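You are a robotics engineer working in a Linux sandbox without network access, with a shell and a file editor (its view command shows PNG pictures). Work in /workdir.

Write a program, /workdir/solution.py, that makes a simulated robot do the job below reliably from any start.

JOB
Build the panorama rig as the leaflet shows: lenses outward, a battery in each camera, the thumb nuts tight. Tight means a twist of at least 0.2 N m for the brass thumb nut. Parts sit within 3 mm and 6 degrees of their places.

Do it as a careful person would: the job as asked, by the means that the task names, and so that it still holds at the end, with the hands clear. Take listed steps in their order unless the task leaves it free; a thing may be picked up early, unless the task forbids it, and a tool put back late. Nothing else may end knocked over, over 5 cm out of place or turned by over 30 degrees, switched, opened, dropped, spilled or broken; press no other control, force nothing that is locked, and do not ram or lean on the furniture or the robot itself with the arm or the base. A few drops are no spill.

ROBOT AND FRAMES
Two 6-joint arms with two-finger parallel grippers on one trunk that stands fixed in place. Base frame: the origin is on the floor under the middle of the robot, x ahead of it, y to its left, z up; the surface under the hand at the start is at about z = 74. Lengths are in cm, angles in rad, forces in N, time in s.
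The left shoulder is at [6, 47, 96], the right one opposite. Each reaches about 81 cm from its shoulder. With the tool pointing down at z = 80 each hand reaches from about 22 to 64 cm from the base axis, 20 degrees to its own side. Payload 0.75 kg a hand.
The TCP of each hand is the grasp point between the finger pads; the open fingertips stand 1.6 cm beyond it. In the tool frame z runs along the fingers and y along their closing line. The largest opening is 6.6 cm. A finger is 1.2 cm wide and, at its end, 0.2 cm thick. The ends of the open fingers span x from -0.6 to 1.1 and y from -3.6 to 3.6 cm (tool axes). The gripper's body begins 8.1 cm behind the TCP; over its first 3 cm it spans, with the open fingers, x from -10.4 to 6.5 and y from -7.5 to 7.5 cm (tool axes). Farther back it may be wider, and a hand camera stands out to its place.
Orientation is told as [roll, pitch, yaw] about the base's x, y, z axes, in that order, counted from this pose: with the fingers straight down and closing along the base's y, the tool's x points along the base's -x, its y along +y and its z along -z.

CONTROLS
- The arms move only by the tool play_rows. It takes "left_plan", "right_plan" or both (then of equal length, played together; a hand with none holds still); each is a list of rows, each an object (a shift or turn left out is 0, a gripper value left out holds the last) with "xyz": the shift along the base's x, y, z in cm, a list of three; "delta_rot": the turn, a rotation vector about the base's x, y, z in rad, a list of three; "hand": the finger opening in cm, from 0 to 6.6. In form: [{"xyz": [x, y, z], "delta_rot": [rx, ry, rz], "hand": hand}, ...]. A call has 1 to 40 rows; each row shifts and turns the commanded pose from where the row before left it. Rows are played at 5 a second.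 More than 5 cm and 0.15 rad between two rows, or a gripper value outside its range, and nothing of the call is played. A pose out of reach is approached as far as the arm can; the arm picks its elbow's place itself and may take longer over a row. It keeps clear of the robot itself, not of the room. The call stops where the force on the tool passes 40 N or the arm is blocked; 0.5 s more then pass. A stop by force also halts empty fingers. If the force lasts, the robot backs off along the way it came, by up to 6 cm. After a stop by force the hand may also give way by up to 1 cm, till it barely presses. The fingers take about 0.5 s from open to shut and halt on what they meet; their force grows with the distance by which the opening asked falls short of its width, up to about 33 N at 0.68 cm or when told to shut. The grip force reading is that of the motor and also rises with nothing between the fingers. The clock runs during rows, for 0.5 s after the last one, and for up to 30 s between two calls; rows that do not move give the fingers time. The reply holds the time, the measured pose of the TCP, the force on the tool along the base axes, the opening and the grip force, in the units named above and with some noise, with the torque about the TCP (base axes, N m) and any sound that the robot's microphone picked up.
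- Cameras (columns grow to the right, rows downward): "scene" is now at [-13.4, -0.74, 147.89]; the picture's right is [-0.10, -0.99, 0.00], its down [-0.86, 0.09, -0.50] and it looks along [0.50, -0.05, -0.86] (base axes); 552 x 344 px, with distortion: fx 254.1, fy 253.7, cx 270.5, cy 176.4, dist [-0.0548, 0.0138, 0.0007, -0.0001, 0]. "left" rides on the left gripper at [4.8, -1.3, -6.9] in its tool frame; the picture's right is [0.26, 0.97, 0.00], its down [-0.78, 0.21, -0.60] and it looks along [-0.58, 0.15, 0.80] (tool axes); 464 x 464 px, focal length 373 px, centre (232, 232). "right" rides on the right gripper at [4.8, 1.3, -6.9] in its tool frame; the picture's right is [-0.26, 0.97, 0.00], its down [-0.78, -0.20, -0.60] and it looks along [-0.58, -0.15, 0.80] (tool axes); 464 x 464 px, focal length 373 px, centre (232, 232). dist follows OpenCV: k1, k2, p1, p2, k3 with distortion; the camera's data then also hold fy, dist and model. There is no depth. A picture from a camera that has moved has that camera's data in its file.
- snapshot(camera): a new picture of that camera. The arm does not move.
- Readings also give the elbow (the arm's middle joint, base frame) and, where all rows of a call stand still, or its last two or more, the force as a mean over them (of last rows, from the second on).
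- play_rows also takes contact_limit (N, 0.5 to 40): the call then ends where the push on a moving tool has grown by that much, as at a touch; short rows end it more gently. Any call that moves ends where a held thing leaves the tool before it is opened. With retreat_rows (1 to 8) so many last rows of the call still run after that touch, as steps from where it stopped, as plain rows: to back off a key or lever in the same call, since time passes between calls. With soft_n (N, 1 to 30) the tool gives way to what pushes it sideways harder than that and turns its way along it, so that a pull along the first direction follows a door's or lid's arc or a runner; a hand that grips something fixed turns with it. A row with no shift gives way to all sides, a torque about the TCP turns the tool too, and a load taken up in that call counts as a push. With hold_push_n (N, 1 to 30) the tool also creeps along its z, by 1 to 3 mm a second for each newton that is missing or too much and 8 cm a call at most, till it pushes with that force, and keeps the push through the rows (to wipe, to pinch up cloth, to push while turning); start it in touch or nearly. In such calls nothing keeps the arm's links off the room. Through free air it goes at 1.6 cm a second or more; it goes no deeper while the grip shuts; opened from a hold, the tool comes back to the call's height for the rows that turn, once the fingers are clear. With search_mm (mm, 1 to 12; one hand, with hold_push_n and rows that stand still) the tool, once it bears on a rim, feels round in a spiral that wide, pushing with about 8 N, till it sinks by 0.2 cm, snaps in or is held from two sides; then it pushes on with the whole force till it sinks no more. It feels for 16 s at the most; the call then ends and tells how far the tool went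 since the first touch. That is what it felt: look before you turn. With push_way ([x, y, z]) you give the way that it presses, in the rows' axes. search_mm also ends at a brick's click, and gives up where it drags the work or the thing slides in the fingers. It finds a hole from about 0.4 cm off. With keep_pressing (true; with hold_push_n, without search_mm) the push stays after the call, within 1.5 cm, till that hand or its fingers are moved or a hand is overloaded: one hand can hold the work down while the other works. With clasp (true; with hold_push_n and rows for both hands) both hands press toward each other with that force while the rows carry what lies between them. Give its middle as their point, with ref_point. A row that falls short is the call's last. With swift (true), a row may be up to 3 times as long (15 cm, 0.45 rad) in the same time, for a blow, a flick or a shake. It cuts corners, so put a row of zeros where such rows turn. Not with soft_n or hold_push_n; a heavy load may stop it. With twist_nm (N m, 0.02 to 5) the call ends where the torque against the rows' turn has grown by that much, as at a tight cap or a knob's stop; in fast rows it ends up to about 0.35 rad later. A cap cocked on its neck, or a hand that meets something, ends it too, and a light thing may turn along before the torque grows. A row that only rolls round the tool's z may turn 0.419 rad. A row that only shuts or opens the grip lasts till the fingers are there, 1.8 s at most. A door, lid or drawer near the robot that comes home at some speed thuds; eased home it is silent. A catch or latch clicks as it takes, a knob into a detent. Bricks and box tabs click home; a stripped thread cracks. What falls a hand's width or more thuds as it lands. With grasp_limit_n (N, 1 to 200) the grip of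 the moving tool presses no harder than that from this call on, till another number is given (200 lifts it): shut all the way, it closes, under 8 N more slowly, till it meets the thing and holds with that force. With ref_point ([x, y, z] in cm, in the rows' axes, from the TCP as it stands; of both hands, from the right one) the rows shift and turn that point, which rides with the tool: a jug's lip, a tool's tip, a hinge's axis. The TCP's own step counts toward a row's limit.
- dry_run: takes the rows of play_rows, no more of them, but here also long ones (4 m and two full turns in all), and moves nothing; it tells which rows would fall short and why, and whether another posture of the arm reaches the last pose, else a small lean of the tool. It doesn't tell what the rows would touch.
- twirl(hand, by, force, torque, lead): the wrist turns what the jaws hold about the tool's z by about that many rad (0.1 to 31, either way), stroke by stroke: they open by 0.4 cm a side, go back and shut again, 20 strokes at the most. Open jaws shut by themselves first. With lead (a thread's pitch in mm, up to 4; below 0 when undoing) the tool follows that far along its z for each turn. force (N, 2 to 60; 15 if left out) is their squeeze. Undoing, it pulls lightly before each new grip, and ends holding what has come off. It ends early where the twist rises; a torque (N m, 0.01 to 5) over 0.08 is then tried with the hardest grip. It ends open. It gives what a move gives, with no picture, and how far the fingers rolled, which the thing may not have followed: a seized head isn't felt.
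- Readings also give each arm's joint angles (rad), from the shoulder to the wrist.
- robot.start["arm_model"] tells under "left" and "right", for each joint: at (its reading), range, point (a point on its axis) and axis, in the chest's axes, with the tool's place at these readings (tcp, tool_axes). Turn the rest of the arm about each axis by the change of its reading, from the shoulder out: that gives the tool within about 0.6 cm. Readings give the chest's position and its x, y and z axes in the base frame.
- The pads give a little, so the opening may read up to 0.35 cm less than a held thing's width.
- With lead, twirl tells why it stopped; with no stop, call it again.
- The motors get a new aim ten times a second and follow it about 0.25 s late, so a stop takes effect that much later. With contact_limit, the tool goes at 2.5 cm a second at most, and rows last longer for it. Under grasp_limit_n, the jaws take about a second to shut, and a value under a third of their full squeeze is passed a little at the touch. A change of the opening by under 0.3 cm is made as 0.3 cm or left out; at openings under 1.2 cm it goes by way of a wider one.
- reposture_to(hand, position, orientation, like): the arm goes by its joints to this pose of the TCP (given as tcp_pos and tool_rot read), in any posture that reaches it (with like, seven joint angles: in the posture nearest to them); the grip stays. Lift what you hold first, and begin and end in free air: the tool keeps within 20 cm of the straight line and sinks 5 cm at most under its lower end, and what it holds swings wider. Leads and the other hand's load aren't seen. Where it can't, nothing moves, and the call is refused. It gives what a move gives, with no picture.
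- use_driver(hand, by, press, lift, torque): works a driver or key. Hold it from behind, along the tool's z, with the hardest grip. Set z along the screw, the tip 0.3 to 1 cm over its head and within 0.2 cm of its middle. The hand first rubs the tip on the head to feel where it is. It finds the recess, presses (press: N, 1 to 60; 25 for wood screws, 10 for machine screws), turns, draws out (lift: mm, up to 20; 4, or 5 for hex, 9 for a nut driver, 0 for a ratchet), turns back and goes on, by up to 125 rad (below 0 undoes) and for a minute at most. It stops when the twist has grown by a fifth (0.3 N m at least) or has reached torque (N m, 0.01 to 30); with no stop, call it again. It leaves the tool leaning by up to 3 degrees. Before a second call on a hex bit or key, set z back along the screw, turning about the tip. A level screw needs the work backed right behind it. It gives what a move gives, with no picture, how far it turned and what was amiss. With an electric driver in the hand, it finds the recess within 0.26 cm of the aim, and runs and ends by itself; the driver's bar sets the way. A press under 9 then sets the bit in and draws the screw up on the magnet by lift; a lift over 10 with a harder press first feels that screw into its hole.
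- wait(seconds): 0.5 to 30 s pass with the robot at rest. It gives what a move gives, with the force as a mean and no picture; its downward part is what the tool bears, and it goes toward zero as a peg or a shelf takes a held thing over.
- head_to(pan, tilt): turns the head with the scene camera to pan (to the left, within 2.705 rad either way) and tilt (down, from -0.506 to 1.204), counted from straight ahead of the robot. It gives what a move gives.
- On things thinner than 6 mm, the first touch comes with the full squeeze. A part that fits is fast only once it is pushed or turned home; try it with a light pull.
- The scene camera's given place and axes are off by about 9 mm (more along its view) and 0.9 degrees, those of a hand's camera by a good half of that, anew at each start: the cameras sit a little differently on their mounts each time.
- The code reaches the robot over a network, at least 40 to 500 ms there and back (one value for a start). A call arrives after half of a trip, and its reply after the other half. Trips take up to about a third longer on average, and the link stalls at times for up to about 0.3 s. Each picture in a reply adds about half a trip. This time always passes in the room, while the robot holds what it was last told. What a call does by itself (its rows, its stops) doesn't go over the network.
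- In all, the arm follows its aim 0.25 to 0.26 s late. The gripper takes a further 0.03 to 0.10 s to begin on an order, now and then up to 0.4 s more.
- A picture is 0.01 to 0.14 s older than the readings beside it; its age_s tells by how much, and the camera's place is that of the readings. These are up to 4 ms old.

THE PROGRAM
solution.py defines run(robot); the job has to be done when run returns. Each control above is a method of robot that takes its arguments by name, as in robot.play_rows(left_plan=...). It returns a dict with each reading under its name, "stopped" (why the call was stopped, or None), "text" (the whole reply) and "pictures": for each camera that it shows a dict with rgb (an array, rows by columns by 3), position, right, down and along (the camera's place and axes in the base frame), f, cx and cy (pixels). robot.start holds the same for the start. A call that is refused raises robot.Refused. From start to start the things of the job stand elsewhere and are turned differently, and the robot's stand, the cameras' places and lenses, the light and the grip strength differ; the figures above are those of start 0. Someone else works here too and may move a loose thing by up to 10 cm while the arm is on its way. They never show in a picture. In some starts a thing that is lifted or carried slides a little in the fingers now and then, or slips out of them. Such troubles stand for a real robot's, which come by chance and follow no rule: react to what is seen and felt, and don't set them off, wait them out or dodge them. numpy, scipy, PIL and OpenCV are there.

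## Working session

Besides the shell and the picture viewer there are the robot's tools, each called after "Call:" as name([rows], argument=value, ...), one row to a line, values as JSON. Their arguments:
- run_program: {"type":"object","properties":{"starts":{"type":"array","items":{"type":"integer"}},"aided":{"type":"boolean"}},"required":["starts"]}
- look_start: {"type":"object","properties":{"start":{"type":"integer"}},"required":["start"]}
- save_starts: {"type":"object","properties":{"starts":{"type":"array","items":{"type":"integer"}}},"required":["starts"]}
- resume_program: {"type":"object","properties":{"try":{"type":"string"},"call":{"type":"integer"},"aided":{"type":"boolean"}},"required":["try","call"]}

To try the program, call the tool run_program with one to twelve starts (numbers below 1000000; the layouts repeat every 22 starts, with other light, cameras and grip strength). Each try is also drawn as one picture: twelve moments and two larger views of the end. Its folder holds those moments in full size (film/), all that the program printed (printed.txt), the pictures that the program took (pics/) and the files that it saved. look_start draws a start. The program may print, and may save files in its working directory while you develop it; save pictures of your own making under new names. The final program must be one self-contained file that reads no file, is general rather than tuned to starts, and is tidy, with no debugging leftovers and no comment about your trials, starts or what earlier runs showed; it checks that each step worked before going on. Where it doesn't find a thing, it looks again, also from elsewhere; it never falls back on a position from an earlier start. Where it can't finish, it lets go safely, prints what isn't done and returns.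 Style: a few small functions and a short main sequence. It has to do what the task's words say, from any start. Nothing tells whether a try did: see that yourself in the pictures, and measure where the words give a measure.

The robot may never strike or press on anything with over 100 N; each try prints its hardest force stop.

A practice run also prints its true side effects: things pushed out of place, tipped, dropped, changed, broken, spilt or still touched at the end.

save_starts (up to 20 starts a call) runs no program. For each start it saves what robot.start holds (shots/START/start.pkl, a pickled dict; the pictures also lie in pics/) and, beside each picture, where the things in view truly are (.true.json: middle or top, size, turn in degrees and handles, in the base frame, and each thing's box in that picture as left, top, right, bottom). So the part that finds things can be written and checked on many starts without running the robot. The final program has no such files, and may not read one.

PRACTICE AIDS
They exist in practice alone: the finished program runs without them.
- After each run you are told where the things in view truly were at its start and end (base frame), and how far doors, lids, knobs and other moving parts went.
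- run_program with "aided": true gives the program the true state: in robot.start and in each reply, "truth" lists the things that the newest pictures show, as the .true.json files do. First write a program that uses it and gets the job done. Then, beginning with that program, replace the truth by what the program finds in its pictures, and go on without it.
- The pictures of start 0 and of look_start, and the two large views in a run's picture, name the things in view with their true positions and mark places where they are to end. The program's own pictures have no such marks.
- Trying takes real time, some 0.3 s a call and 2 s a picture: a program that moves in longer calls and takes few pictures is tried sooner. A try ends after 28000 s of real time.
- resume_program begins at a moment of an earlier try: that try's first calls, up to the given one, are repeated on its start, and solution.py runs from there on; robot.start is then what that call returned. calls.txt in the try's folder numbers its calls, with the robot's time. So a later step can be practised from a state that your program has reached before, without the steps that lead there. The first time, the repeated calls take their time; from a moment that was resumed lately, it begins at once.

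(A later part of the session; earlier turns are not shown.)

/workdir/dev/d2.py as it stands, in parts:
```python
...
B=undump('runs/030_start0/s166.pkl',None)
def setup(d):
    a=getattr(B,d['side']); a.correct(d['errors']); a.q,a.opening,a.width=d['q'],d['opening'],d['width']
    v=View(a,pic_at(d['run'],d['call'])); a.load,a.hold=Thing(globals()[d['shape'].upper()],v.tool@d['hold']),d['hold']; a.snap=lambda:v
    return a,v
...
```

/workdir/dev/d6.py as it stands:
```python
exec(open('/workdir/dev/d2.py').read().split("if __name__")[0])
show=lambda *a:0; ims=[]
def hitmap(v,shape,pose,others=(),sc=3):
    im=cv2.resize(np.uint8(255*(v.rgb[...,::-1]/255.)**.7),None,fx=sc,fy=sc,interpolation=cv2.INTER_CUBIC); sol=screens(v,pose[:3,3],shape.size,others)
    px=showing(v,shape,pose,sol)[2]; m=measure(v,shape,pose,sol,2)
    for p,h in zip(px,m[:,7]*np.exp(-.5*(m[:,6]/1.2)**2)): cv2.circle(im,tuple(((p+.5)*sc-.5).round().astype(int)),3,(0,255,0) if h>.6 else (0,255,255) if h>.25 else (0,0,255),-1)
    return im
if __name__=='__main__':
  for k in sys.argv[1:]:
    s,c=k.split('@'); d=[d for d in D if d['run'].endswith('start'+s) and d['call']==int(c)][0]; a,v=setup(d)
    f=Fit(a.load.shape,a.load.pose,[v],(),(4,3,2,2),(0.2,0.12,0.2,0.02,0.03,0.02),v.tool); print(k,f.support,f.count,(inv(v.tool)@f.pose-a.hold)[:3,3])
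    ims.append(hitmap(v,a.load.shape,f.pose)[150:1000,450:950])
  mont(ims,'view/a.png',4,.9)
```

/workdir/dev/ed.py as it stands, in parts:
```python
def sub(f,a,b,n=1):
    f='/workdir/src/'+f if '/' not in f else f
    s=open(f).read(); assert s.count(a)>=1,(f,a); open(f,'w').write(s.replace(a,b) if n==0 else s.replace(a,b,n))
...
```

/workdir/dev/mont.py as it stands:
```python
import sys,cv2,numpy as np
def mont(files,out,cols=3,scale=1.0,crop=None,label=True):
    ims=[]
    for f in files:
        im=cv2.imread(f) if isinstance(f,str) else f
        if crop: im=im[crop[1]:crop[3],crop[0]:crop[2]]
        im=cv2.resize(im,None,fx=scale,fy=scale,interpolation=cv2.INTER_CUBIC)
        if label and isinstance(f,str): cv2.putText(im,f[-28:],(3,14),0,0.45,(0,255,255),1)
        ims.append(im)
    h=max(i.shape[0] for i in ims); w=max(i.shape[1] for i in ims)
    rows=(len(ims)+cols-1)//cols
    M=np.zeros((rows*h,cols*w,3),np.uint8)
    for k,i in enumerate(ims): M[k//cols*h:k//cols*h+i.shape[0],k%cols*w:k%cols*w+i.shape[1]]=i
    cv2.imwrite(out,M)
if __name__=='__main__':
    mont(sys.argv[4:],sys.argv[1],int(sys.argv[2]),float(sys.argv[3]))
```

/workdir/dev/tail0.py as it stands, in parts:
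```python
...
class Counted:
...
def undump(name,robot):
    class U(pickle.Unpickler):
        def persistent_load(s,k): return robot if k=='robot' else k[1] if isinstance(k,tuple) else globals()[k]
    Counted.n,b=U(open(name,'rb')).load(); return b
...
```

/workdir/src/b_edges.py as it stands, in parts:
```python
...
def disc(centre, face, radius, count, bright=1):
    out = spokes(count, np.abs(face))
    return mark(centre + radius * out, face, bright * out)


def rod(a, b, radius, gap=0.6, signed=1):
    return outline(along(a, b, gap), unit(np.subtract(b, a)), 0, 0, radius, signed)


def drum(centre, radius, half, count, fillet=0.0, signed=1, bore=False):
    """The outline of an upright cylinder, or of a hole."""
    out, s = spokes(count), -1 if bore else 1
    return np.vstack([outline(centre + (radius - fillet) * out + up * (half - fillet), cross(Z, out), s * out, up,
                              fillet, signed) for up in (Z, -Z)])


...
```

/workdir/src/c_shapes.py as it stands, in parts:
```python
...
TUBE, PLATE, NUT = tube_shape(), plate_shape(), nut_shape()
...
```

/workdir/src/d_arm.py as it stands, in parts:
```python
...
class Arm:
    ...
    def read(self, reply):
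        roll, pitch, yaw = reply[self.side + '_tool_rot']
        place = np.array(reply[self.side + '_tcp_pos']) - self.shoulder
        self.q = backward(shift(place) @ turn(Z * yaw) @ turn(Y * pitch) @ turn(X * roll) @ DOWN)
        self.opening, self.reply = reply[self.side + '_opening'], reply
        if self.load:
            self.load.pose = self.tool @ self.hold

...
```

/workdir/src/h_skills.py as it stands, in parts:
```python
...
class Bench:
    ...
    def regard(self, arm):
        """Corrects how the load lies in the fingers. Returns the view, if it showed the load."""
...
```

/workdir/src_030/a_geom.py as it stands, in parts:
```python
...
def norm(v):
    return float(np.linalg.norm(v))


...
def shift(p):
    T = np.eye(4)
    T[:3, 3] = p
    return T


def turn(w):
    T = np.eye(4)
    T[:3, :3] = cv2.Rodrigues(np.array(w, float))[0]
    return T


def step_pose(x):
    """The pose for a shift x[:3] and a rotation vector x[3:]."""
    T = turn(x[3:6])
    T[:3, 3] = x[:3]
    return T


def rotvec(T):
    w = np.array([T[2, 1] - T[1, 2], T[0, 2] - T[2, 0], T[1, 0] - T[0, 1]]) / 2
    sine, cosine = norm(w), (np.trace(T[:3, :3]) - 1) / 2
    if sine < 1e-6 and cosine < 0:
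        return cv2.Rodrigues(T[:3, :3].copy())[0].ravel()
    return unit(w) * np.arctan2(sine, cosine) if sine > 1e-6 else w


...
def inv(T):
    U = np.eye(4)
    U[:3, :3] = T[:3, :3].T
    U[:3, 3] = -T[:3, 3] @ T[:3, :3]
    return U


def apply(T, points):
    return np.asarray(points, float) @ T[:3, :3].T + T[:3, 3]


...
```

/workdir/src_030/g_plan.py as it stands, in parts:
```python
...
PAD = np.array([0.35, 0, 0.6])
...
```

```bash
cd /workdir && cat src/i_job.py; cat dev/tail0.py dev/build.py dev/ed.py; ls dev runs | head -150
```

```text
# ---------------------------------------------------------------- the job

# For each kind, in the leaflet's order: its host, its seats there, the turns that sit alike, how far it goes in, and
# how far above its seat the fingers let it go. A nut's seat is where the thread begins.
Joint = namedtuple('Joint', 'host seats twins depth short')
JOINTS = {
    CAMERA: Joint(BASE, [pocket @ shift(Z * 4.3) for pocket in POCKETS], [UPRIGHT], 1.05, 0),
    BATTERY: Joint(CAMERA, [shift(Z * 2.4)], spins(2), 2.6, 1.1),
    TUBE: Joint(BASE, [post @ shift(Z * 4.625) for post in POSTS],
                [spin @ flip for spin in spins(8) for flip in (UPRIGHT, INVERTED)], 9.425, 1.6),
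    PLATE: Joint(BASE, [level(0, 0, 8.375, PI / 6)], spins(3), 1.925, 0),
    NUT: Joint(BASE, [post @ shift(Z * 10.3) for post in POSTS], spins(8), 1.0, 0.1),
}
FIXED, SEATED = (0.2, 0.2, 0.12, 0.006, 0.006, 0.02), (0.15, 0.15, 0.6, 0.03, 0.03, 0.05)
NUT_GRIP, NUT_OPENING = DOWN @ shift([-0.15, 0, -1.15]), 4.0
LEAD, BEARING, TIGHT = 0.1 / (2 * PI), 0.15, 0.23  # the thread's cm per rad; twists in N m


def choose_site(bench):
    """Where on the mat the right hand reaches all of the base from straight above, with the least in the way."""
    room, reach = bench.relief(bench.base, *bench.clutter()).room(), away(bench.right.shoulder)
    cost = np.maximum(reach - 47, 0) ** 2 / 2 - 0.3 * np.minimum(room, 13) + np.maximum(24 - away(HANDOVER), 0)
    cost += 99 * (room < 10.6) + 99 * ~inside(bench.mat.pose, 8 - MAT_HALF, MAT_HALF - 8)
    for thing in bench.clutter():
        cost += np.interp(Relief(bench.mat, [thing]).room(), (10.5, 10.6, 14), (2, 1, 0))
    place = PLACES[cheapest(cost)]
    return level(*place, MAT_TOP, np.arctan2(*(bench.right.shoulder[:2] - place)[::-1]) - PI / 6)


def in_the_way(bench, thing):
    """Whether a thing lies on the site, or where the built rig would keep the hands from it."""
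    rig, fixtures = Thing(RIG, bench.site), bench.others(bench.base, *bench.clutter())
    before, after = (pick_costs(bench.arms, GRIPS[thing.shape], thing, Relief(bench.mat, fixtures + more)).min()
                     for more in ([], [rig]))
    return thing.gap_to(rig) < 1.2 or after > before + 1.5


def prepare_site(bench):
    """Clears the site and brings the base there."""
    bench.site = choose_site(bench)
    log('site',bench.site[:3,3],norm((bench.site[:3,3]-bench.right.shoulder)[:2])) #DEV
    for _ in range(20):
        near = [thing for thing in bench.clutter() if norm(thing.at - bench.site[:3, 3]) < 25 and not thing.times_parked]
        if any(bench.park(thing) for thing in near if in_the_way(bench, thing)):
            continue
        if norm(bench.base.at - bench.site[:3, 3]) < 2:
            return
        leg = bench.fetch([bench.base], [bench.site @ spin for spin in spins(3)])
        if leg:
            bench.put(leg.arm, leg.pose)
    raise Stuck('the base could not be brought within reach')


def free_seats(bench, shape):
    hosts = [bench.base] if JOINTS[shape].host is BASE else bench.all(JOINTS[shape].host, True)
    return [(host, seat) for host in hosts for seat in JOINTS[shape].seats
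            if all(norm(thing.at - (host.pose @ seat)[:3, 3]) > 1.5 for thing in bench.all(shape, True))]


def install(bench, shape):
    """Fills every seat for a kind of part."""
    joint = JOINTS[shape]
    for _ in range(15 + 6 * KINDS[shape].count):
        mark_state(bench) #DEV
        seats = [(host, seat @ twin) for host, seat in free_seats(bench, shape) for twin in joint.twins]
        if not seats:
            return
        goals = [shift(Z * joint.short) @ host.pose @ seat for host, seat in seats]
        leg = bench.fetch(bench.required(shape), goals, bench.right)
        if leg:
            insert(bench, leg, *seats[leg.goal])
    raise Stuck(f'a {shape.name} would not go into its place')


def insert(bench, leg, host, seat):
    """Puts the held thing into a seat; if it won't go in, it is set down again."""
    thing, arm, joint = leg.thing, leg.arm, JOINTS[leg.thing.shape]
    for attempt in range(4):
        if not bench.carry(arm, shift(Z * (joint.depth + 2)) @ host.pose @ seat):
            return
        view = bench.regard(arm)
        if view is None:
            break
        bench.refit(host, view, FIXED, 0, least=0.4)
        if enter(arm, host.pose @ seat, joint, feel=attempt > 0):
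            bench.let_go(arm)
            thing.pose = host.pose @ seat
            check_seated(bench, arm, thing)
            return
        if not bench.holding(arm):
            return
    log('GAVE UP',thing.shape.name) #DEV
    thing.failed_grips.append(leg.grip)
    bench.set_down(arm)


def enter(arm, home, joint, feel):
    """Lowers the load into its seat, feeling for the mouth if asked to. Returns whether it went in."""
    lowest = apply(rot_only(home), arm.load.shape.points)[:, 2].min()
    tip = apply(arm.hold @ inv(home), home[:3, 3] + Z * lowest)
    ready, way = shift(Z * (joint.depth + 0.4)) @ home @ inv(arm.hold), joint.depth - joint.short

    def sunk():
        return apply(ready, tip)[2] - 0.4 - apply(arm.tool, tip)[2]

    def note(tag): log('   ',tag,'mm',(apply(arm.tool,tip)-apply(ready,tip)+Z*.4)*10,'rot',np.degrees(rotvec(arm.tool@inv(ready))),'F',arm.reply['right_ft_force'],(arm.reply['stopped'] or '')[25:110]) #DEV
    if not arm.line(ready, 1.0):
        return False
    arm.settle(ready, tip, 0.12, 5)
    note('ready') #DEV
    arm.line(shift(-Z * 1.4) @ ready, 0.4, start=ready, learn=False)
    note('peck') #DEV
    if sunk() < 0.55 and feel:
        arm.play([], rest=3, hold_push_n=6, search_mm=4, push_way=[0, 0, -1])
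        arm.lose_aim()
        note('search') #DEV
    reached = 1.0
    for depth in sorted({min(2.0, way), way}):
        if sunk() < reached - 0.45:
            return False
        if sunk() < depth + 0.1:
            arm.sink(depth + 0.2 - sunk())
            note('down') #DEV
        reached = depth
    return sunk() > min(way - 0.45, 0.6 * way)


def check_seated(bench, arm, thing):
    """A thing counts as fitted once it is seen in its seat."""
    home, view = thing.pose, arm.snap()
    if not bench.refit(thing, view, SEATED, 0, least=0.4):
        bench.lose(thing)
        return
    thing.fitted = norm(thing.at - home[:3, 3]) < 0.45 and thing.pose[:3, 2] @ home[:3, 2] > np.cos(0.1)
    if not thing.fitted: log('NOT SEATED') #DEV


def follow_rig(bench):
    """Finds the rig anew by its plate, since turning a nut shifts it."""
    plate = bench.all(PLATE, True)[0]
    views = bench.views_of(bench.right, plate.at, [(24, -1.5, 0, 0), (24, 0, 0, 0)])
    guesses = [plate.pose] + [pose for _, pose in hunt(views, PLATE, UPRIGHT, plate.at[2], 0.48, THIRD_CIRCLE, 1)]
    fit = max((identify(PLATE, guess, views, []) for guess in guesses), key=lambda fit: fit.support)
    log('rig %.2f'%fit.support,(fit.pose-plate.pose)[:3,3],np.degrees(rotvec(fit.pose@inv(plate.pose)))) #DEV
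    if fit.support > 0.5:
        change = min((fit.pose @ spin @ inv(plate.pose) for spin in spins(3)), key=lambda T: abs(yaw_of(T)))
        base = change @ bench.base.pose
        bench.place(bench.base, level(*base[:2, 3], bench.base.at[2], yaw_of(base)))


def straddle(bench, nut, spin):
    """Brings the open fingers down round a nut, with the wrist at that spin. Returns whether they got there."""
    arm = bench.right
    if arm.adrift:
        arm.fix_aim()
    arm.sink(0, spin - arm.q[5])
    if not bench.refit(nut, arm.snap(), (0.3, 0.3, 0.2, 0.02, 0.02, 0.01), 50, least=0.4):
        return False
    goal = shift(nut.at) @ turn(Z * yaw_of(arm.tool @ DOWN)) @ NUT_GRIP
    if not arm.line(goal, 1.0):
        return False
    arm.settle(goal, Z, 0.12, 5)
    return arm.relax()


def stroke(bench, nut, spin, steps, squeeze=200, until=np.inf):
    """Grips a nut, turns it by some steps or till the wrist's twist passes `until`, and lets go.

    Returns the twists after each step, if the nut was gripped.
    """
    arm, twists = bench.right, []
    if not straddle(bench, nut, spin):
        return twists
    arm.jaws(0, grasp_limit_n=squeeze)
    gripped = 2.25 < arm.opening < 2.8 and apply(arm.tool, Z)[2] > nut.at[2] - 0.6
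    log('    grip',(apply(arm.tool,Z)-nut.at)*10,arm.opening,arm.reply['right_grip_force'],'Fz',arm.reply['right_ft_force'][2],'h %.2f'%(nut.at[2]-bench.base.at[2])) #DEV
    for step in steps * bool(gripped):
        if not arm.sink(LEAD * step, step, rest=0):
            break
        twists.append(arm.twist())
        if twists[-1] > until:
            break
    log('    twists',np.array(twists),(apply(arm.tool,Z)-nut.at)*10,'Fz',arm.reply['right_ft_force'][2],peek(bench,nut)) #DEV
    arm.relax()
    arm.jaws(NUT_OPENING)
    arm.line(shift(Z * 2) @ arm.tool)
    return twists


def tighten(bench, nut):
    """Runs a nut down, in whole strokes while it is surely free and then in steps till it bears, and wrenches it tight."""
    arm = bench.right
    above = arm.joints_for(shift(nut.at + Z * 2.5) @ NUT_GRIP)
    if not bench.travel(arm, arm.tool_at(np.r_[above[:5], -2.7]), NUT_OPENING):
        return False
    idle = np.mean([arm.twist() for _ in range(4) if arm.sink(0, 0.28, rest=0)] or 0)
    log('    idle',idle) #DEV
    while nut.strokes < 5 and nut.at[2] > bench.base.at[2] + 9.95:
        if not stroke(bench, nut, -2.75, [5.5], squeeze=8):
            return False
        nut.strokes += 1
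    for _ in range(5):
        twists = stroke(bench, nut, -2.75, [0.28] * 19, until=idle + BEARING)
        if not twists:
            return False
        if twists[-1] > idle + BEARING and wrench(bench, nut, idle):
            return True
    return False


def wrench(bench, nut, idle):
    """Turns a nut that bears with the hardest grip, till the pads slip. Returns whether it took a tight nut's twist."""
    peaks = []
    for spin in (-0.4, -0.2, -0.55, -0.3):
        peaks.append(max(stroke(bench, nut, spin, [0.1] * 8), default=0) - idle)
        log('    peaks',np.array(peaks)) #DEV
        if peaks[-1] < BEARING / 2 or (len(peaks) > 1 and max(peaks) > TIGHT):
            break
    return max(peaks) > TIGHT


def tighten_nuts(bench):
    for _ in range(8):
        slack = [nut for nut in bench.all(NUT, True) if not nut.tight]
        if not slack:
            return
        follow_rig(bench)
        mark_state(bench) #DEV
        slack[0].tight = tighten(bench, slack[0])
        bench.let_go(bench.right, NUT_OPENING - GAP)
    raise Stuck('a nut would not come tight')


def undone(bench):
    """What is left to do, in words."""
    counts = [(KINDS[shape].count - len(bench.all(shape, True)), f'{shape.name}(s) to fit') for shape in JOINTS]
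    counts.append((KINDS[NUT].count - sum(nut.tight for nut in bench.all(NUT, True)), 'nut(s) to tighten'))
    return ', '.join(f'{count} {what}' for count, what in counts if count)


def run(robot):
    robot=Counted(robot) #DEV
    bench = Bench(robot)
    try:
        bench.survey()
        mark_state(bench) #DEV
        prepare_site(bench)
        for shape in JOINTS:
            install(bench, shape)
        tighten_nuts(bench)
    except (Stuck, robot.Refused) as trouble:
        print(f'Stopped: {trouble}')
    bench.withdraw()
    print(f'Not done: {undone(bench)}' if undone(bench) else 'The rig is built and its nuts are tight.')
    log('END',undone(bench)) #DEV


import pickle,time,io
np.set_printoptions(precision=2,suppress=True,linewidth=200)
_out=open('log.txt','w')
def log(*a): print('[%d]'%Counted.n,*a,file=_out,flush=True)
class Counted:
    n=0
    def __init__(s,r): s.r=r; s.start=r.start; s.Refused=r.Refused
    def __getattr__(s,k):
        f=getattr(s.r,k)
        def g(**kw):
            Counted.n+=1; return f(**kw)
        return g
def dump(bench,name):
    class P(pickle.Pickler):
        def persistent_id(s,o):
            if isinstance(o,Shape): return o.name.upper()
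            if isinstance(o,Counted): return 'robot'
            if isinstance(o,type) and o in(Bench,Arm,Thing,View,Grip,Leg): return o.__name__
            if isinstance(o,dict) and 'text' in o and 'pictures' in o: return ('d',{k:v for k,v in o.items() if k!='pictures'})
    for v in getattr(bench,'views',[]): v.colour=v.mixed=None
    P(open(name,'wb'),2).dump((Counted.n,bench))
def undump(name,robot):
    class U(pickle.Unpickler):
        def persistent_load(s,k): return robot if k=='robot' else k[1] if isinstance(k,tuple) else globals()[k]
    Counted.n,b=U(open(name,'rb')).load(); return b
import os
def show(view,items,others):
    os.makedirs('ov',exist_ok=True); im=cv2.resize(view.rgb[...,::-1],None,fx=2,fy=2,interpolation=cv2.INTER_CUBIC)
    for shape,pose in items:
        _,_,u,_,_=showing(view,shape,pose,screens(view,pose[:3,3],shape.size,others))
        for p in u: cv2.circle(im,tuple((((p+.5)*2-.5)*8).round().astype(int)),10,(0,0,255),-1,cv2.LINE_AA,3)
    cv2.imwrite('ov/%04d_%s.jpg'%(Counted.n,items[0][0].name),im,[1,85])
def mark_state(b): dump(b,'s%d.pkl'%Counted.n); log('=== STATE',Counted.n,b.right.reply['time'])
def peek(b,thing,word='nut'):
    if 'truth' not in b.right.robot.start: return ''
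    T=b.right.robot.snapshot(camera='right').get('truth',[])
    n=[t for t in T if word in t['name'] and norm(np.subtract(t['centre'],thing.at)[:2])<3]
    return [(t['centre'],t['yaw']) for t in n],[t['yaw'] for t in T if t['name'] in('rig base','blue top plate')]
import sys,glob
def source(): return ''.join(open(f).read() for f in sorted(glob.glob('/workdir/src/*.py')))
if __name__=='__main__':
    s=source()+''.join(open(f).read() for f in sys.argv[1:])
    compile(s,'solution.py','exec'); open('/workdir/solution.py','w').write(s); print(len(s.splitlines()),'lines')
def sub(f,a,b,n=1):
    f='/workdir/src/'+f if '/' not in f else f
    s=open(f).read(); assert s.count(a)>=1,(f,a); open(f,'w').write(s.replace(a,b) if n==0 else s.replace(a,b,n))
def between(f,a,b,new):
    f='/workdir/src/'+f if '/' not in f else f
    s=open(f).read(); i=s.index(a); j=s.index(b,i+1) if b else len(s); open(f,'w').write(s[:i]+new+s[j:])
dev:
Gbase.pkl
b1.py
b2.py
b3.py
base0.py
build.py
c1.py
cal0.py
cal_009_0.pkl
cal_009_13.pkl
cal_009_2.pkl
cal_009_4.pkl
calib.pkl
d1.py
d2.py
d3.py
d4.py
d5.py
d6.py
d7.py
ed.py
f1.py
f2.py
fake.py
g1.py
geo.py
geo2.py
geo3.py
h1.py
h2.py
h3.py
hA.pkl
hB.pkl
hC.pkl
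k1.py
k2.py
lay.py
m1.py
mont.py
p1.py
p2.py
p3.py
p4.py
q.py
q2.py
t0.py
t1.py
t2.py
t3.py
t4.py
t5.py
t6.py
t7.py
tail0.py
u.py
vis0.py
w0.pkl
w1.pkl
w10.pkl
w11.pkl
w12.pkl
w13.pkl
w14.pkl
w15.pkl
w16.pkl
w17.pkl
w18.pkl
w19.pkl
w2.pkl
w3.pkl
w4.pkl
w5.pkl
w6.pkl
w7.pkl
w8.pkl
w9.pkl
x1.py
x10.py
x11.py
x12.py
x2.py
x3.py
x4.py
x5.py
x6.py
x7.py
x8.py
x9.py
z.py

runs:
002_start1
003_start0
004_start0
005_start0
006_start0
006_start15
006_start18
007_start0
007_start15
007_start4
008_start0
008_start13
009_start0
009_start13
009_start2
009_start4
010_start0
011_start0
012_start0
013_start0
013_start13
013_start6
014_start0
015_start1
015_start2
015_start3
015_start4
015_start5
015_start7
015_start8
015_start9
016_start1
017_start1
018_start1
019_start1
020_start1
021_start10
021_start11
021_start12
021_start14
021_start15
021_start16
021_start17
021_start18
021_start19
022_start1
023_start1
024_start1
025_start1
026_start1
027_start1
028_start1
029_start3
029_start4
029_start5
029_start7
030_start0
030_start1
```

```bash
cd /workdir && cat dev/d2.py dev/d4.py dev/d5.py dev/d7.py dev/u.py; diff src_030/c_shapes.py src/c_shapes.py; diff src_030/h_skills.py src/h_skills.py
```

```text
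exec(open('/workdir/dev/u.py').read())
D=sum((pickle.load(open(f'dev/h{k}.pkl','rb')) for k in 'ABC'),[])
B=undump('runs/030_start0/s166.pkl',None)
def setup(d):
    a=getattr(B,d['side']); a.correct(d['errors']); a.q,a.opening,a.width=d['q'],d['opening'],d['width']
    v=View(a,pic_at(d['run'],d['call'])); a.load,a.hold=Thing(globals()[d['shape'].upper()],v.tool@d['hold']),d['hold']; a.snap=lambda:v
    return a,v
def fmask(v,solids):
    px=np.indices((464,464))[::-1].reshape(2,-1).T; r=np.c_[px-v.centre,np.full(len(px),v.f)]; P=apply(v.pose,r/v.f*30)
    return hidden(v.eye,P,solids).reshape(464,464)
if __name__=='__main__':
    ims=[]
    sel=[d for d in D if d['shape']=='battery' and d['opening']<2]
    for d in [x for x in sel if x['side']=='right'][::17][:3]+[x for x in D if x['shape'] in('camera','plate','nut')][::23][:6]+[x for x in sel if x['side']=='left'][::11][:3]:
        a,v=setup(d); im=np.uint8(255*(v.rgb[...,::-1]/255.)**.55).copy()
        for sol,col in ((v.fingers,(0,255,255)),(v.fingers-[0,0,0,.06],(0,0,255))):
            cv2.drawContours(im,cv2.findContours(np.uint8(fmask(v,sol)),cv2.RETR_LIST,cv2.CHAIN_APPROX_NONE)[0],-1,col,1)
        ims.append(im)
    mont(ims,'view/a.png',4,1)
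exec(open('/workdir/dev/d2.py').read().split("if __name__")[0])
show=lambda *a:0; L=[]
log=lambda *a:L.append(a)
part,parts=int(sys.argv[1]),int(sys.argv[2]); rng=np.random.default_rng(part); R=[]
for d in [d for d in D if len(sys.argv)<4 or d['shape'] in sys.argv[3:]][part::parts]:
    a,v=setup(d); t0=time.process_time(); ok=B.regard(a); H=a.hold; sup,cnt=float(L[-1][2]),L[-1][3]; dt=time.process_time()-t0
    dev=(H-d['hold'])[:3,3]; ang=np.degrees(rotvec(H@inv(d['hold']))); bad=[]
    for k in range(2):
        S=step_pose([rng.uniform(-.3,.3),0,rng.uniform(0,1.6),0,0,0])@shift(PAD)@turn(Y*rng.uniform(-.42,.42)*(d['shape']!='nut'))@shift(-PAD)
        a.hold=inv(S)@H; r=B.regard(a); e=norm((a.hold-H)[:3,3]),np.degrees(norm(rotvec(a.hold@inv(H))))
        bad.append((r is not None,*e))
    R.append((d['shape']+('%d'%d['width']),d['run'],d['call'],sup,cnt,dev,ang,bad,dt))
pickle.dump(R,open(f'/tmp/r{part}.pkl','wb'))
import pickle,numpy as np
np.set_printoptions(precision=2,suppress=True)
R=sum((pickle.load(open(f'/tmp/r{k}.pkl','rb')) for k in (0,1)),[])
for n in sorted({r[0] for r in R}):
    S=[r for r in R if r[0]==n]; bad=np.array([b for r in S for b in r[7]])
    print(n,len(S),'support %.2f min %.2f count %.0f'%(np.mean([r[3] for r in S]),min(r[3] for r in S),np.mean([r[4] for r in S])),'dev',np.median([r[5] for r in S],0),np.percentile(np.abs([r[5] for r in S]),85,axis=0),'swing85 %.1f'%np.percentile([abs(r[6][1]) for r in S],85),
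      '| slip: unseen %d wrong %d off %d of %d'%((bad[:,0]==0).sum(),((bad[:,0]==1)&((bad[:,1]>.4)|(bad[:,2]>8))).sum(),((bad[:,0]==1)&((bad[:,1]>.15)|(bad[:,2]>3))).sum(),len(bad)),'t %.2f'%np.mean([r[8] for r in S]))
for r in R:
    if np.linalg.norm(r[5])>.45 or np.linalg.norm(r[6])>6 or r[3]<.5: print('  ',*r[:7])
exec(open('/workdir/dev/d6.py').read().rsplit("if __name__",1)[0])
sel=[d for d in D if d['shape']==sys.argv[1]][::int(sys.argv[2])][:8]
for d in sel:
    a,v=setup(d); B.regard(a); ims.append(hitmap(v,a.load.shape,a.load.pose)[50:950,350:1000])
mont(ims,'view/a.png',4,.7)
# offline helpers on dumped states
import sys; sys.path.insert(0,'/workdir/dev')
import build,pickle,time,json,os,glob
os.chdir('/tmp'); exec(build.source()); exec(open('/workdir/dev/tail0.py').read()); os.chdir('/workdir'); log=print
from mont import mont
cv2.setNumThreads(1)
def sv(s):
    f=sorted(glob.glob(f'/workdir/runs/*_start{s}/survey.pkl'))[-1]; return undump(f,None)
def draw(v,things,sc=1):
    im=cv2.resize(v.rgb[...,::-1],None,fx=sc,fy=sc)
    for t in things:
        _,_,u,_,_=showing(v,t.shape,t.pose,screens(v,t.at,t.shape.size,[o for o in things if o is not t and o.shape is not MAT]))
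        for p in u: cv2.circle(im,tuple((((p+.5)*sc-.5)*8).round().astype(int)),6,(0,0,255),-1,cv2.LINE_AA,3)
    return im
def tic(m,t=[time.process_time()]): print('  [%s %.1fs]'%(m,time.process_time()-t[0])); t[0]=time.process_time()
def truth(s): return json.load(open(f'/workdir/shots/{s}/pics/000_scene.true.json'))['things']
def onplane(v,px,z):
    r=v.pose[:3,:3]@np.r_[np.array(px)-v.centre,v.f]; return v.eye+r*(z-v.eye[2])/r[2]
def pic_at(run,call):
    calls=[int(l.split()[0]) for l in open(f'/workdir/runs/{run}/calls.txt') if 'snapshot' in l]
    fs=sorted((f for f in glob.glob(f'/workdir/runs/{run}/pics/*.png') if not os.path.basename(f).startswith('000')),key=lambda f:int(os.path.basename(f).split('_')[0]))
    assert len(fs)==len(calls),(len(fs),len(calls))
    f=fs[calls.index(call)]; d=json.load(open(f[:-3]+'json')); d['rgb']=cv2.imread(f)[...,::-1].copy(); d['side']='left' if 'left' in f else 'right'; return d
GIVEN={}
def view_at(b,run,call,opening):
    d=pic_at(run,call); a=getattr(b,d['side'])
    C=np.eye(4); C[:3]=np.c_[d['right'],d['down'],d['along'],d['position']]; U,_,V=np.linalg.svd(C[:3,:3]); C[:3,:3]=U@V
    j=json.load(open(f'/workdir/runs/{run}/pics/000_{a.side}.json')) if os.path.exists(f'/workdir/runs/{run}/pics/000_{a.side}.json') else None
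    s=int(run.split('start')[1]); st=pickle.load(open(f'/workdir/shots/{s}/start.pkl','rb')); j=st['pictures'][a.side]
    C0=np.eye(4); C0[:3]=np.c_[j['right'],j['down'],j['along'],j['position']]; U,_,V=np.linalg.svd(C0[:3,:3]); C0[:3,:3]=U@V
    r,p,y=st[a.side+'_tool_rot']; T0=shift(st[a.side+'_tcp_pos'])@turn(Z*y)@turn(Y*p)@turn(X*r)@DOWN
    a.q=backward(shift(-a.shoulder)@C@inv(inv(T0)@C0)); a.opening=opening
    return View(a,d)
def legof(b,shape):
    j=JOINTS[shape]; seats=[(h,s@t) for h,s in free_seats(b,shape) for t in j.twins]; goals=[shift(Z*j.short)@h.pose@s for h,s in seats]
    things=b.all(shape); relief=b.relief(*things[:len(things)==1])
    starts=[(t,pick_costs(b.arms,GRIPS[shape],t,b.relief(t))) for t in things]
    stops=resting(shape,b.spots(shape,3),STABLE[shape],b.relief())
    return route(b.arms,GRIPS[shape],starts,stops,goals,relief,b.right),goals,relief,starts,stops
73,74c73,74
<     edges = [rod(Z * -3.6, Z * 3.6, 0.7, 0.3, signed=0), disc(Z * 3.72, Z, 0.39, 16, -1),
<              disc(Z * 3.72, Z, 0.69, 16), drum(0 * Z, 0.7, 3.75, 16, signed=0)[32:]]
---
>     edges = [rod(Z * -3.6, Z * 3.6, 0.7, 0.3, signed=0), drum(0 * Z, 0.7, 3.75, 20, 0.05, signed=0)[40:],
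>              disc(Z * 3.75, Z, 0.665, 16), disc(Z * 3.75, Z, 0.455, 14, -1), disc(Z * 3.63, Z, 0.35, 10, -1)]
10a11,14
> # How a thing may lie otherwise than it was taken: slid and swung between the pads.
> HELD = (0.4, 0.12, 0.4, 0.02, 0.12, 0.02)
> SLIPS = [shift(PAD + (x, 0, z)) @ turn(Y * swing) @ shift(-PAD)
>          for x, z, swing in itertools.product((-0.5, 0, 0.5), np.arange(-0.5, 2.1, 0.5), np.linspace(-0.4, 0.4, 5))]
181,188c185,187
<         slips = [step_pose([x, 0, z, 0, 0, 0]) for z in (0, -0.5, 0.5, 1, 1.6) for x in (0, -0.6, 0.6)]
<         for swings in [0], [0, -0.25, 0.25, -0.5, 0.5]:
<             guesses = [view.tool @ slip @ shift(PAD) @ turn(Y * swing) @ shift(-PAD) @ arm.hold
<                        for swing in swings for slip in slips]
<             fit = best_fit(thing.shape, guesses, [view], (), (12, 8, 5, 3, 2, 2), (0.4, 0.12, 0.4, 0.02, 0.12, 0.02),
<                            view.tool, favour=0.08)
<             if fit.support > 0.55:
<                 break
---
>         rough = [Fit(thing.shape, view.tool @ slip @ arm.hold, [view], (), (12, 8, 5, 3), HELD, view.tool) for slip in SLIPS]
>         guesses = [view.tool @ arm.hold] + [fit.pose for fit in sorted(rough, key=lambda fit: -fit.merit)[:6]]
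>         fit = best_fit(thing.shape, guesses, [view], (), (8, 5, 3, 2, 2), HELD, view.tool, favour=0.06)
```

```bash
cd /workdir && python3 dev/d7.py tube 3; ls -t view | head -3; df -h /workdir | tail -1
```

```text
  hold tube 0.80 83 [-0.   -0.02 -0.13] [ 0.74 -0.05 -0.  ] 1.28
  hold tube 0.86 82 [-0.03 -0.02 -0.14] [ 0.56 -0.46 -0.  ] 1.29
  hold tube 0.81 84 [-0.09  0.   -0.12] [ 0.24 -0.7   0.  ] 1.29
  hold tube 0.82 84 [-0.03  0.   -0.09] [-0.29  0.13  0.  ] 1.29
  hold tube 0.77 84 [-0.05 -0.01 -0.21] [ 0.44 -0.23 -0.  ] 1.28
  hold tube 0.86 82 [-0.11  0.01 -0.15] [-0.25 -0.4   0.  ] 1.29
  hold tube 0.81 85 [-0.03  0.03 -0.18] [-0.46 -0.42  0.  ] 1.27
  hold tube 0.76 84 [-0.02  0.01 -0.17] [-0.07 -0.36 -0.  ] 1.29
a.png
c.png
b.png
/dev/vda        252G  4.3G   77G   6% /
```

View /workdir/view/a.png

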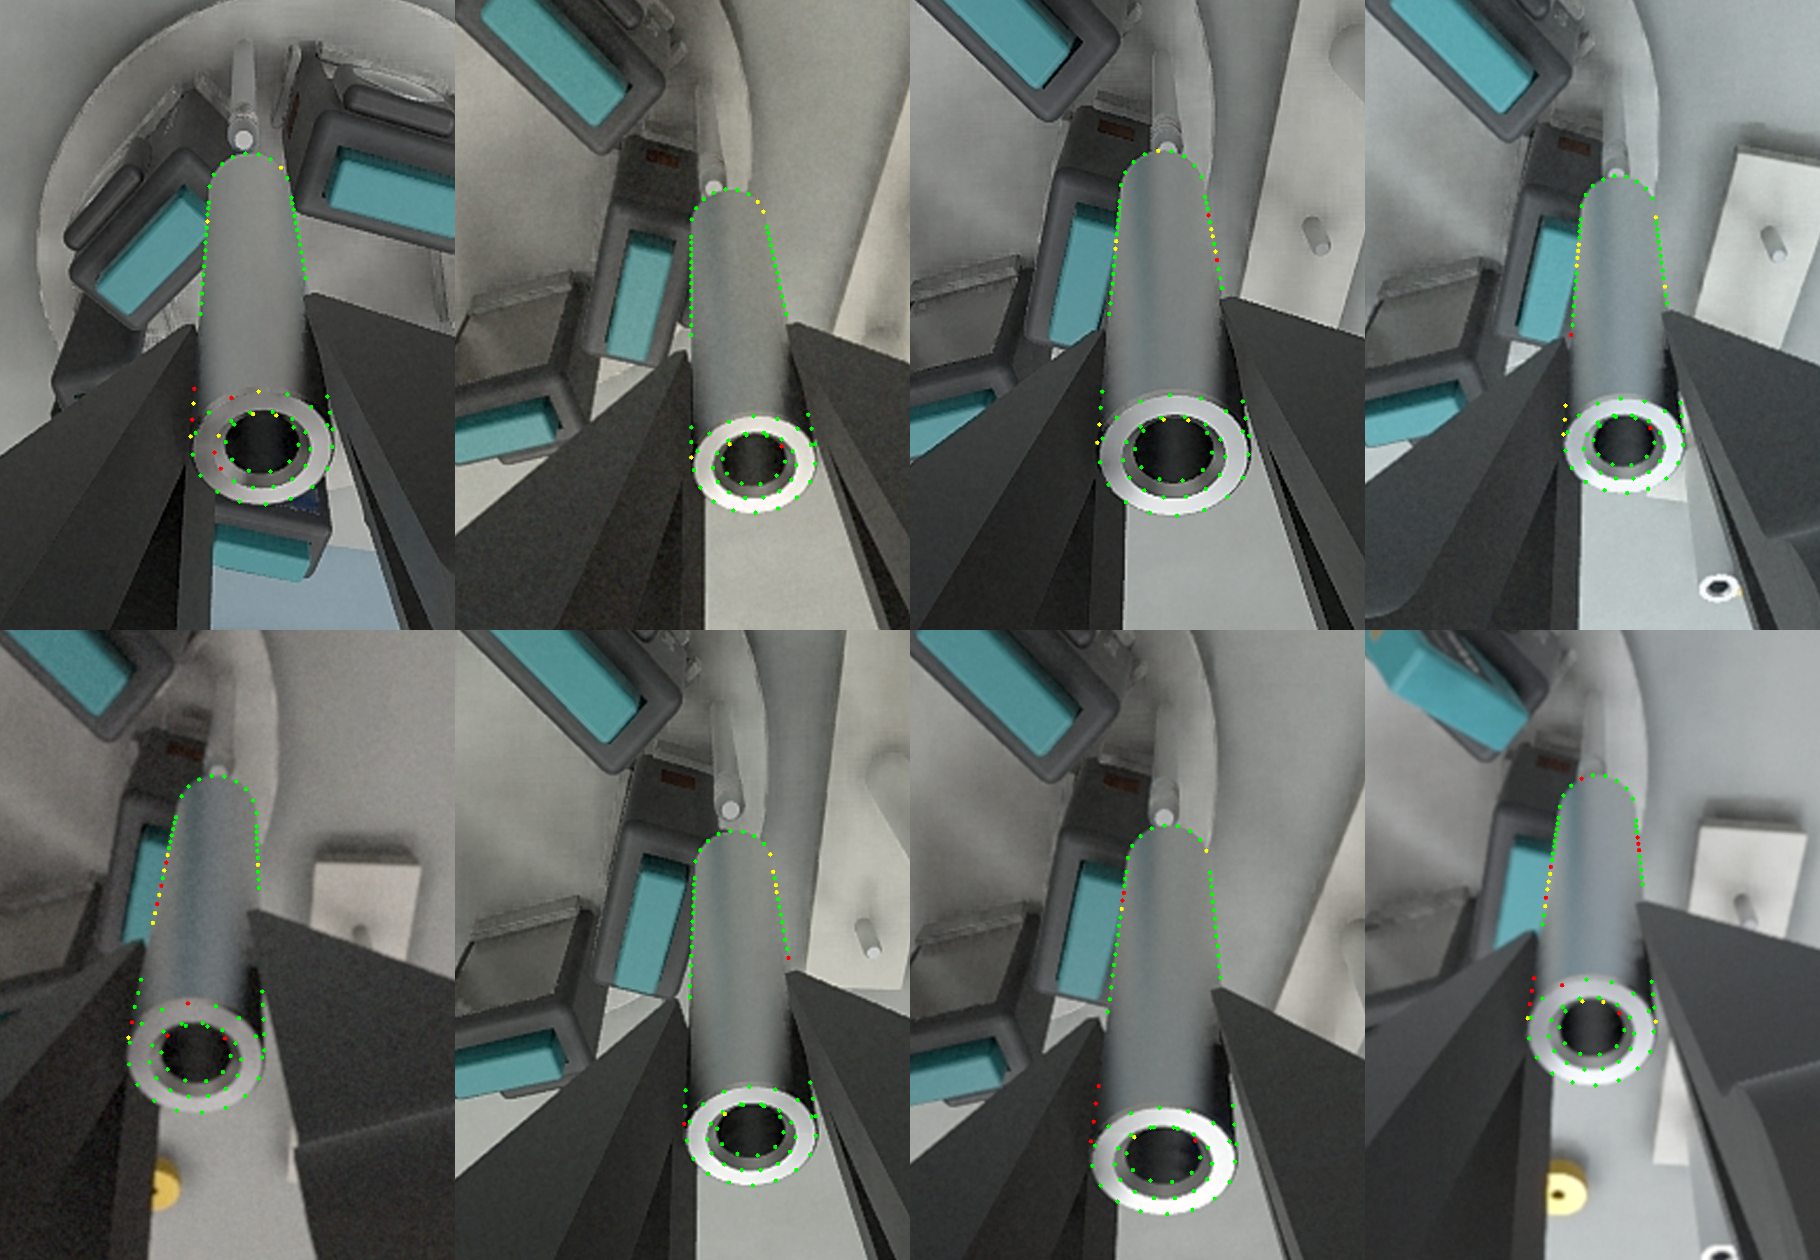

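```bash
cd /workdir && (python3 dev/d4.py 0 2 tube &) ; python3 dev/d4.py 1 2 tube; sleep 3; python3 dev/d5.py
```

```text
tube1 27 support 0.69 min 0.49 count 83 dev [-0.03  0.   -0.14] [0.12 0.03 0.37] swing85 1.0 | slip: unseen 0 wrong 12 off 16 of 54 t 0.22
   tube1 030_start13 741 0.49 81 [-0.22 -0.08  0.42] [ 0.01  0.45 -0.  ]
   tube1 030_start6 566 0.56 82 [-0.23 -0.06  0.44] [ 0.33  1.06 -0.  ]
```

```bash
cd /workdir && cat > dev/d8.py <<'E'
exec(open('/workdir/dev/d2.py').read().split("if __name__")[0])
show=lambda *a:0; L=[]
log=lambda *a:L.append(a)
def model(ro,rings):
    e=[rod(Z * -3.6, Z * 3.6, 0.7, 0.3, signed=0), drum(0 * Z, 0.7, 3.75, 20, 0.05, signed=0)[40:],disc(Z*3.75,Z,ro,16)]+[disc(Z*z,Z,r,n,-1) for z,r,n in rings]
    TUBE.edges=np.vstack(e)
V=[(0.68,[(3.75,.465,14),(3.63,.35,10)]),(0.68,[(3.75,.465,14)]),(0.68,[(3.63,.355,12)]),(0.69,[(3.72,.39,16)]),(0.68,[])]
for ro,rings in V[int(sys.argv[1])::2]:
    model(ro,rings); rng=np.random.default_rng(0); dev=[];sup=[];bad=[]
    for d in [d for d in D if d['shape']=='tube']:
        a,v=setup(d); B.regard(a); H=a.hold; sup.append(float(L[-1][2])); dev.append(np.r_[(H-d['hold'])[:3,3],np.degrees(rotvec(H@inv(d['hold'])))[:2]])
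        for k in range(2):
            S=step_pose([rng.uniform(-.3,.3),0,rng.uniform(0,1.6),0,0,0])@shift(PAD)@turn(Y*rng.uniform(-.42,.42))@shift(-PAD)
            a.hold=inv(S)@H; r=B.regard(a); bad.append((r is not None,norm(apply(a.hold,-Z*3.75)-apply(H,-Z*3.75))))
    bad=np.array(bad); dev=np.array(dev)
    print(ro,rings,'sup %.2f %.2f'%(np.mean(sup),min(sup)),'med',np.median(dev,0),'sd',dev.std(0),'max',np.abs(dev).max(0),'unseen',(bad[:,0]==0).sum(),'wrong',(bad[:,1]>.4).sum(),'off',(bad[:,1]>.15).sum())
E
(python3 dev/d8.py 0 &) ; python3 dev/d8.py 1; sleep 25
```

```text
0.68 [(3.75, 0.465, 14)] sup 0.67 0.48 med [-0.1  -0.01  0.01 -0.15  0.19] sd [0.13 0.04 0.31 0.58 1.12] max [0.39 0.09 0.93 1.48 3.81] unseen 0 wrong 10 off 17
0.69 [(3.72, 0.39, 16)] sup 0.67 0.58 med [-0.14 -0.03  0.15  0.12  0.29] sd [0.04 0.02 0.04 0.33 0.34] max [0.24 0.08 0.24 0.67 1.17] unseen 0 wrong 0 off 8
0.68 [(3.75, 0.465, 14), (3.63, 0.35, 10)] sup 0.68 0.46 med [-0.08 -0.01 -0.04  0.19  0.06] sd [0.13 0.04 0.29 0.48 0.79] max [0.4  0.09 0.95 1.45 2.45] unseen 0 wrong 9 off 14
0.68 [(3.63, 0.355, 12)] sup 0.72 0.58 med [-0.06 -0.   -0.09  0.17 -0.1 ] sd [0.06 0.02 0.08 0.39 0.38] max [0.18 0.04 0.3  0.69 0.95] unseen 0 wrong 0 off 5
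0.68 [] sup 0.71 0.54 med [-0.08 -0.01 -0.01  0.11 -0.04] sd [0.07 0.02 0.25 0.42 0.81] max [0.19 0.06 1.25 0.89 3.72] unseen 0 wrong 4 off 6
```

```bash
cd /workdir && python3 - <<'E'
exec(open('/workdir/dev/ed.py').read())
sub('c_shapes.py',"disc(Z * 3.75, Z, 0.665, 16), disc(Z * 3.75, Z, 0.455, 14, -1), disc(Z * 3.63, Z, 0.35, 10, -1)]","disc(Z * 3.75, Z, 0.68, 16), disc(Z * 3.63, Z, 0.355, 12, -1)]")
E
head -c 1500 runs/030_start11/calls.txt; ls runs/030_start11 | grep -v '^s[0-9]'; cat runs/030_start*/calls.txt | cut -c1-400 | sed -E 's/^[0-9]+ +//; s/[-0-9.]+/N/g' | cut -c1-220 | sort | uniq -c | sort -rn | head -30
```

```text
1 1.3 s reposture_to
2 4.6 s play_rows
3 5.4 s reposture_to
4 10.6 s play_rows
5 10.6 s snapshot
6 15.6 s play_rows
7 15.7 s snapshot
8 21.3 s play_rows
9 21.4 s snapshot
10 25.6 s play_rows
11 25.6 s snapshot
12 30.8 s play_rows
13 30.9 s snapshot
14 35.9 s play_rows
15 36.0 s snapshot
16 40.4 s play_rows
17 40.4 s snapshot
18 45.4 s play_rows
19 45.5 s snapshot
20 50.7 s play_rows
21 50.7 s snapshot
22 54.7 s play_rows
23 54.8 s snapshot
24 60.2 s play_rows
25 60.3 s snapshot
26 65.3 s play_rows
27 65.3 s snapshot
28 69.4 s play_rows
29 69.4 s snapshot
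30 73.0 s play_rows
31 73.1 s snapshot
32 76.1 s play_rows
33 77.4 s play_rows
34 77.5 s snapshot
35 82.5 s play_rows
36 82.5 s snapshot
37 87.5 s play_rows
38 87.6 s snapshot
39 90.8 s play_rows
40 90.9 s snapshot
41 94.7 s play_rows
42 94.7 s snapshot
43 103.3 s play_rows
44 107.8 s play_rows
45 113.8 s play_rows
46 113.8 s snapshot
47 119.4 s play_rows
48 119.5 s snapshot
49 124.5 s play_rows
50 124.6 s snapshot
51 128.8 s play_rows
52 128.8 s snapshot
53 133.8 s play_rows
54 133.9 s snapshot
55 139.1 s play_rows
56 139.2 s snapshot
57 143.0 s play_rows
58 143.0 s snapshot
59 148.2 s play_rows
60 148.3 s snapshot
61 153.3 s play_rows
62 153.3 s snapshot
63 157.4 s play_rows
64 157.4 s snapshot
65 162.4 s play_rows
66 162.5 s snapshot
67 167.7 s play_rows
68 167.7 s snapshot
69 170.9 s play_rows
70 171.0 s snapshot
71 174.8 s play_rows
72 174.8 s snapshot
73 178.1 s play_rows
74 179.4 s play_rows
75 179.5 s snapshot
76 184.calls.txt
film
film.png
log.txt
ov
pics
printed.txt
solution.py
  11252 N s play_rows
   2170 N s snapshot
     56 N s reposture_to
```

```bash
cd /workdir && python3 - <<'E'
exec(open('/workdir/dev/u.py').read())
import collections,re
C=collections.Counter()
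for f in glob.glob('runs/030_start*/s*.pkl'):
    n=Counted.n; b=undump(f,None)
    for a in b.arms:
        t=a.reply.get('text','')
        C[re.sub(r'[-0-9.]+','N',t.split('time:')[0])[:400]]+=1
for k,v in C.most_common(12): print(v,repr(k))
print(b.right.reply['text']); print(b.right.reply.keys())
E
grep -h STOP runs/030_start*/log.txt | cut -c1-330
```

```text
850 ''
time: 2801.4
left_tcp_pos: [29.14, 38.83, 99.75]
left_tool_rot: [0.031, 0.005, -0.01]
left_ft_force: [-0.2, 0.3, 0.2]
left_torque: [0.0, -0.01, -0.04]
left_opening: 2.5
left_grip_force: 0.1
left_joint angles: [0.361, -0.342, 0.0, 2.133, -0.028, 1.367, 0.356]
left_elbow: [1.91, 48.59, 126.31]
right_tcp_pos: [57.23, -37.5, 93.13]
right_tool_rot: [0.007, 0.075, -1.501]
right_ft_force: [3.1, 0.4, -3.9]
right_torque: [0.1, -0.12, 0.09]
right_opening: 3.94
right_grip_force: 0.0
right_joint angles: [0.154, 0.611, 0.0, 1.098, 0.077, 1.419, 1.642]
right_elbow: [27.79, -43.62, 117.19]
right joints allow a turn about the tool's z of: [1.396, -4.712]
chest position: [-0.02, 0.0, 96.01]
chest axes: [[1.0, 0.0, 0.0], [0.0, 1.0, 0.0], [0.0, 0.0, 1.0]]
head pan, tilt: [0.133, 0.904]
stops so far: 3, the hardest at 40 N
dict_keys(['stopped', 'text', 'time', 'left_tcp_pos', 'left_tool_rot', 'left_ft_force', 'left_torque', 'left_opening', 'left_grip_force', 'left_joint angles', 'left_elbow', 'right_tcp_pos', 'right_tool_rot', 'right_ft_force', 'right_torque', 'right_opening', 'right_grip_force', 'right_joint angles', 'right_elbow', "right joints allow a turn about the tool's z of", 'chest position', 'chest axes', 'head pan, tilt', 'stops so far'])
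[621] STOP right stopped in row 3 (right hand): it sank and bears again, or is held from two sides; the commanded pose is now the measured one [2.3, 0.3, 2.8] [ 54.77 -31.69  86.53]
[138] STOP right stopped in row 9 (right hand): the held thing left the tool; the commanded pose is now the measured one [0.7, 0.1, 1.1] [ 39.37 -17.94  84.22]
[226] STOP right stopped in row 3 (right hand): it sank and bears again, or is held from two sides; the commanded pose is now the measured one [1.8, 0.6, 1.5] [ 57.55 -33.79  81.3 ]
[138] STOP right stopped in row 5 (right hand): the held thing left the tool; the commanded pose is now the measured one [-3.2, -3.9, 0.3] [47.89 -5.1  79.94]
[296] STOP right stopped in row 3 (right hand): it sank and bears again, or is held from two sides; the commanded pose is now the measured one [2.1, 1.3, 2.5] [ 48.81 -26.01  82.05]
[402] STOP right stopped in row 13 (right hand): the held thing left the tool; the commanded pose is now the measured one [4.2, 4.2, 0.6] [ 47.88 -13.14  86.99]
[474] STOP right stopped in row 14 (right hand): the force on the tool passed its limit at 40 N (the readings are from after the stop); the commanded pose is now the measured one [1.2, 4.1, -4.7] [36.77 -1.27 80.73]
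[514] STOP right stopped in row 3 (right hand): it sank and bears again, or is held from two sides; the commanded pose is now the measured one [-2.4, -0.3, 2.1] [ 53.55 -37.58  81.68]
[694] STOP right stopped in row 8 (right hand): the arm was blocked; the commanded pose is now the measured one [4.0, -1.5, -3.6] [ 40.17 -52.35  78.78]
[696] STOP right stopped in row 3 (right hand): the arm was blocked; the commanded pose is now the measured one [0.6, 0.0, 2.1] [ 39.98 -52.42  79.48]
[1027] STOP right stopped in row 3 (right hand): it sank and bears again, or is held from two sides; the commanded pose is now the measured one [-1.3, -1.1, -0.8] [ 51.28 -32.18  87.02]
[1062] STOP right stopped in row 9 (right hand): the held thing left the tool; the commanded pose is now the measured one [-3.6, 0.2, 1.0] [ 46.   -45.37  80.42]
[252] STOP right stopped in row 3 (right hand): it sank and bears again, or is held from two sides; the commanded pose is now the measured one [-1.7, -0.1, -0.4] [ 44.46 -30.42  81.08]
[807] STOP right stopped in row 3 (right hand): it sank and bears again, or is held from two sides; the commanded pose is now the measured one [8.9, 2.5, 4.8] [ 56.21 -37.3   85.89]
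[308] STOP right stopped in row 3 (right hand): it sank and bears again, or is held from two sides; the commanded pose is now the measured one [5.4, 2.7, 3.1] [ 51.52 -20.01  81.54]
[549] STOP left stopped in row 9 (left hand): the force on the tool passed its limit at 40 N (the readings are from after the stop); the commanded pose is now the measured one [3.7, -8.5, -1.6] [41.73 -1.99 79.14]
[555] STOP right stopped in row 4 (left hand): the arm was blocked (hand on the other arm); the commanded pose is now the measured one [4.2, 5.5, 3.0] [37.23 -6.91 85.66]
[143] STOP left stopped in row 9 (left hand): the held thing left the tool; the commanded pose is now the measured one [-0.5, 0.8, -0.6] [56.7  27.01 85.97]
[655] STOP right stopped in row 3 (right hand): it sank and bears again, or is held from two sides; the commanded pose is now the measured one [1.4, -0.3, 1.4] [ 57.31 -34.2   86.62]
```

```bash
cd /workdir && grep -a -o -h -E '[^\n]{0,200}(out of reach|would meet|fell short|falls short)[^\n]{0,200}' -r runs/*/s*.pkl runs/*/log.txt runs/*/printed.txt 2>/dev/null | strings | cut -c1-420 | sort | uniq -c | sort -rn | head -12
```

```text
bash: strings: command not found
```

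```bash
cd /workdir && python3 - <<'E'
import glob,re,collections
C=collections.Counter()
for f in glob.glob('runs/*/*.pkl')+glob.glob('runs/*/*.txt')+glob.glob('dev/*.pkl'):
    s=open(f,'rb').read()
    for m in re.finditer(rb'[ -~]{0,260}(out of reach|would meet|fell short|falls short)[ -~]{0,300}',s):
        C[(re.sub(rb'[-0-9.]+',b'N',m.group(0)))]+=1
for k,v in C.most_common(12): print(v,k)
E
```

```text
2 b"right hand out of reach, approached as far as the arm can: row N (row N: the arm would meet the robot's body; short by N cm and N rad)"
2 b'right hand out of reach, approached as far as the arm canq'
2 b"row N (row N: the arm would meet the robot's body; short by N cm and N rad)q"
1 b'left hand out of reach, approached as far as the arm can: row N (row N: joint N at its end (N is at the shoulder); short by N cm and N rad)'
1 b'left hand out of reach, approached as far as the arm canqdXY'
1 b'left hand out of reach, approached as far as the arm can: row N (row N: the arm is stretched; short by N cm and N rad)'
1 b'left hand out of reach, approached as far as the arm canqdXD'
1 b"left hand out of reach, approached as far as the arm can: row N (row N: the arm would meet the robot's body; short by N cm and N rad)"
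1 b'left hand out of reach, approached as far as the arm canqdXQ'
1 b"row N (row N: the arm would meet the robot's body; short by N cm and N rad)qeX"
```

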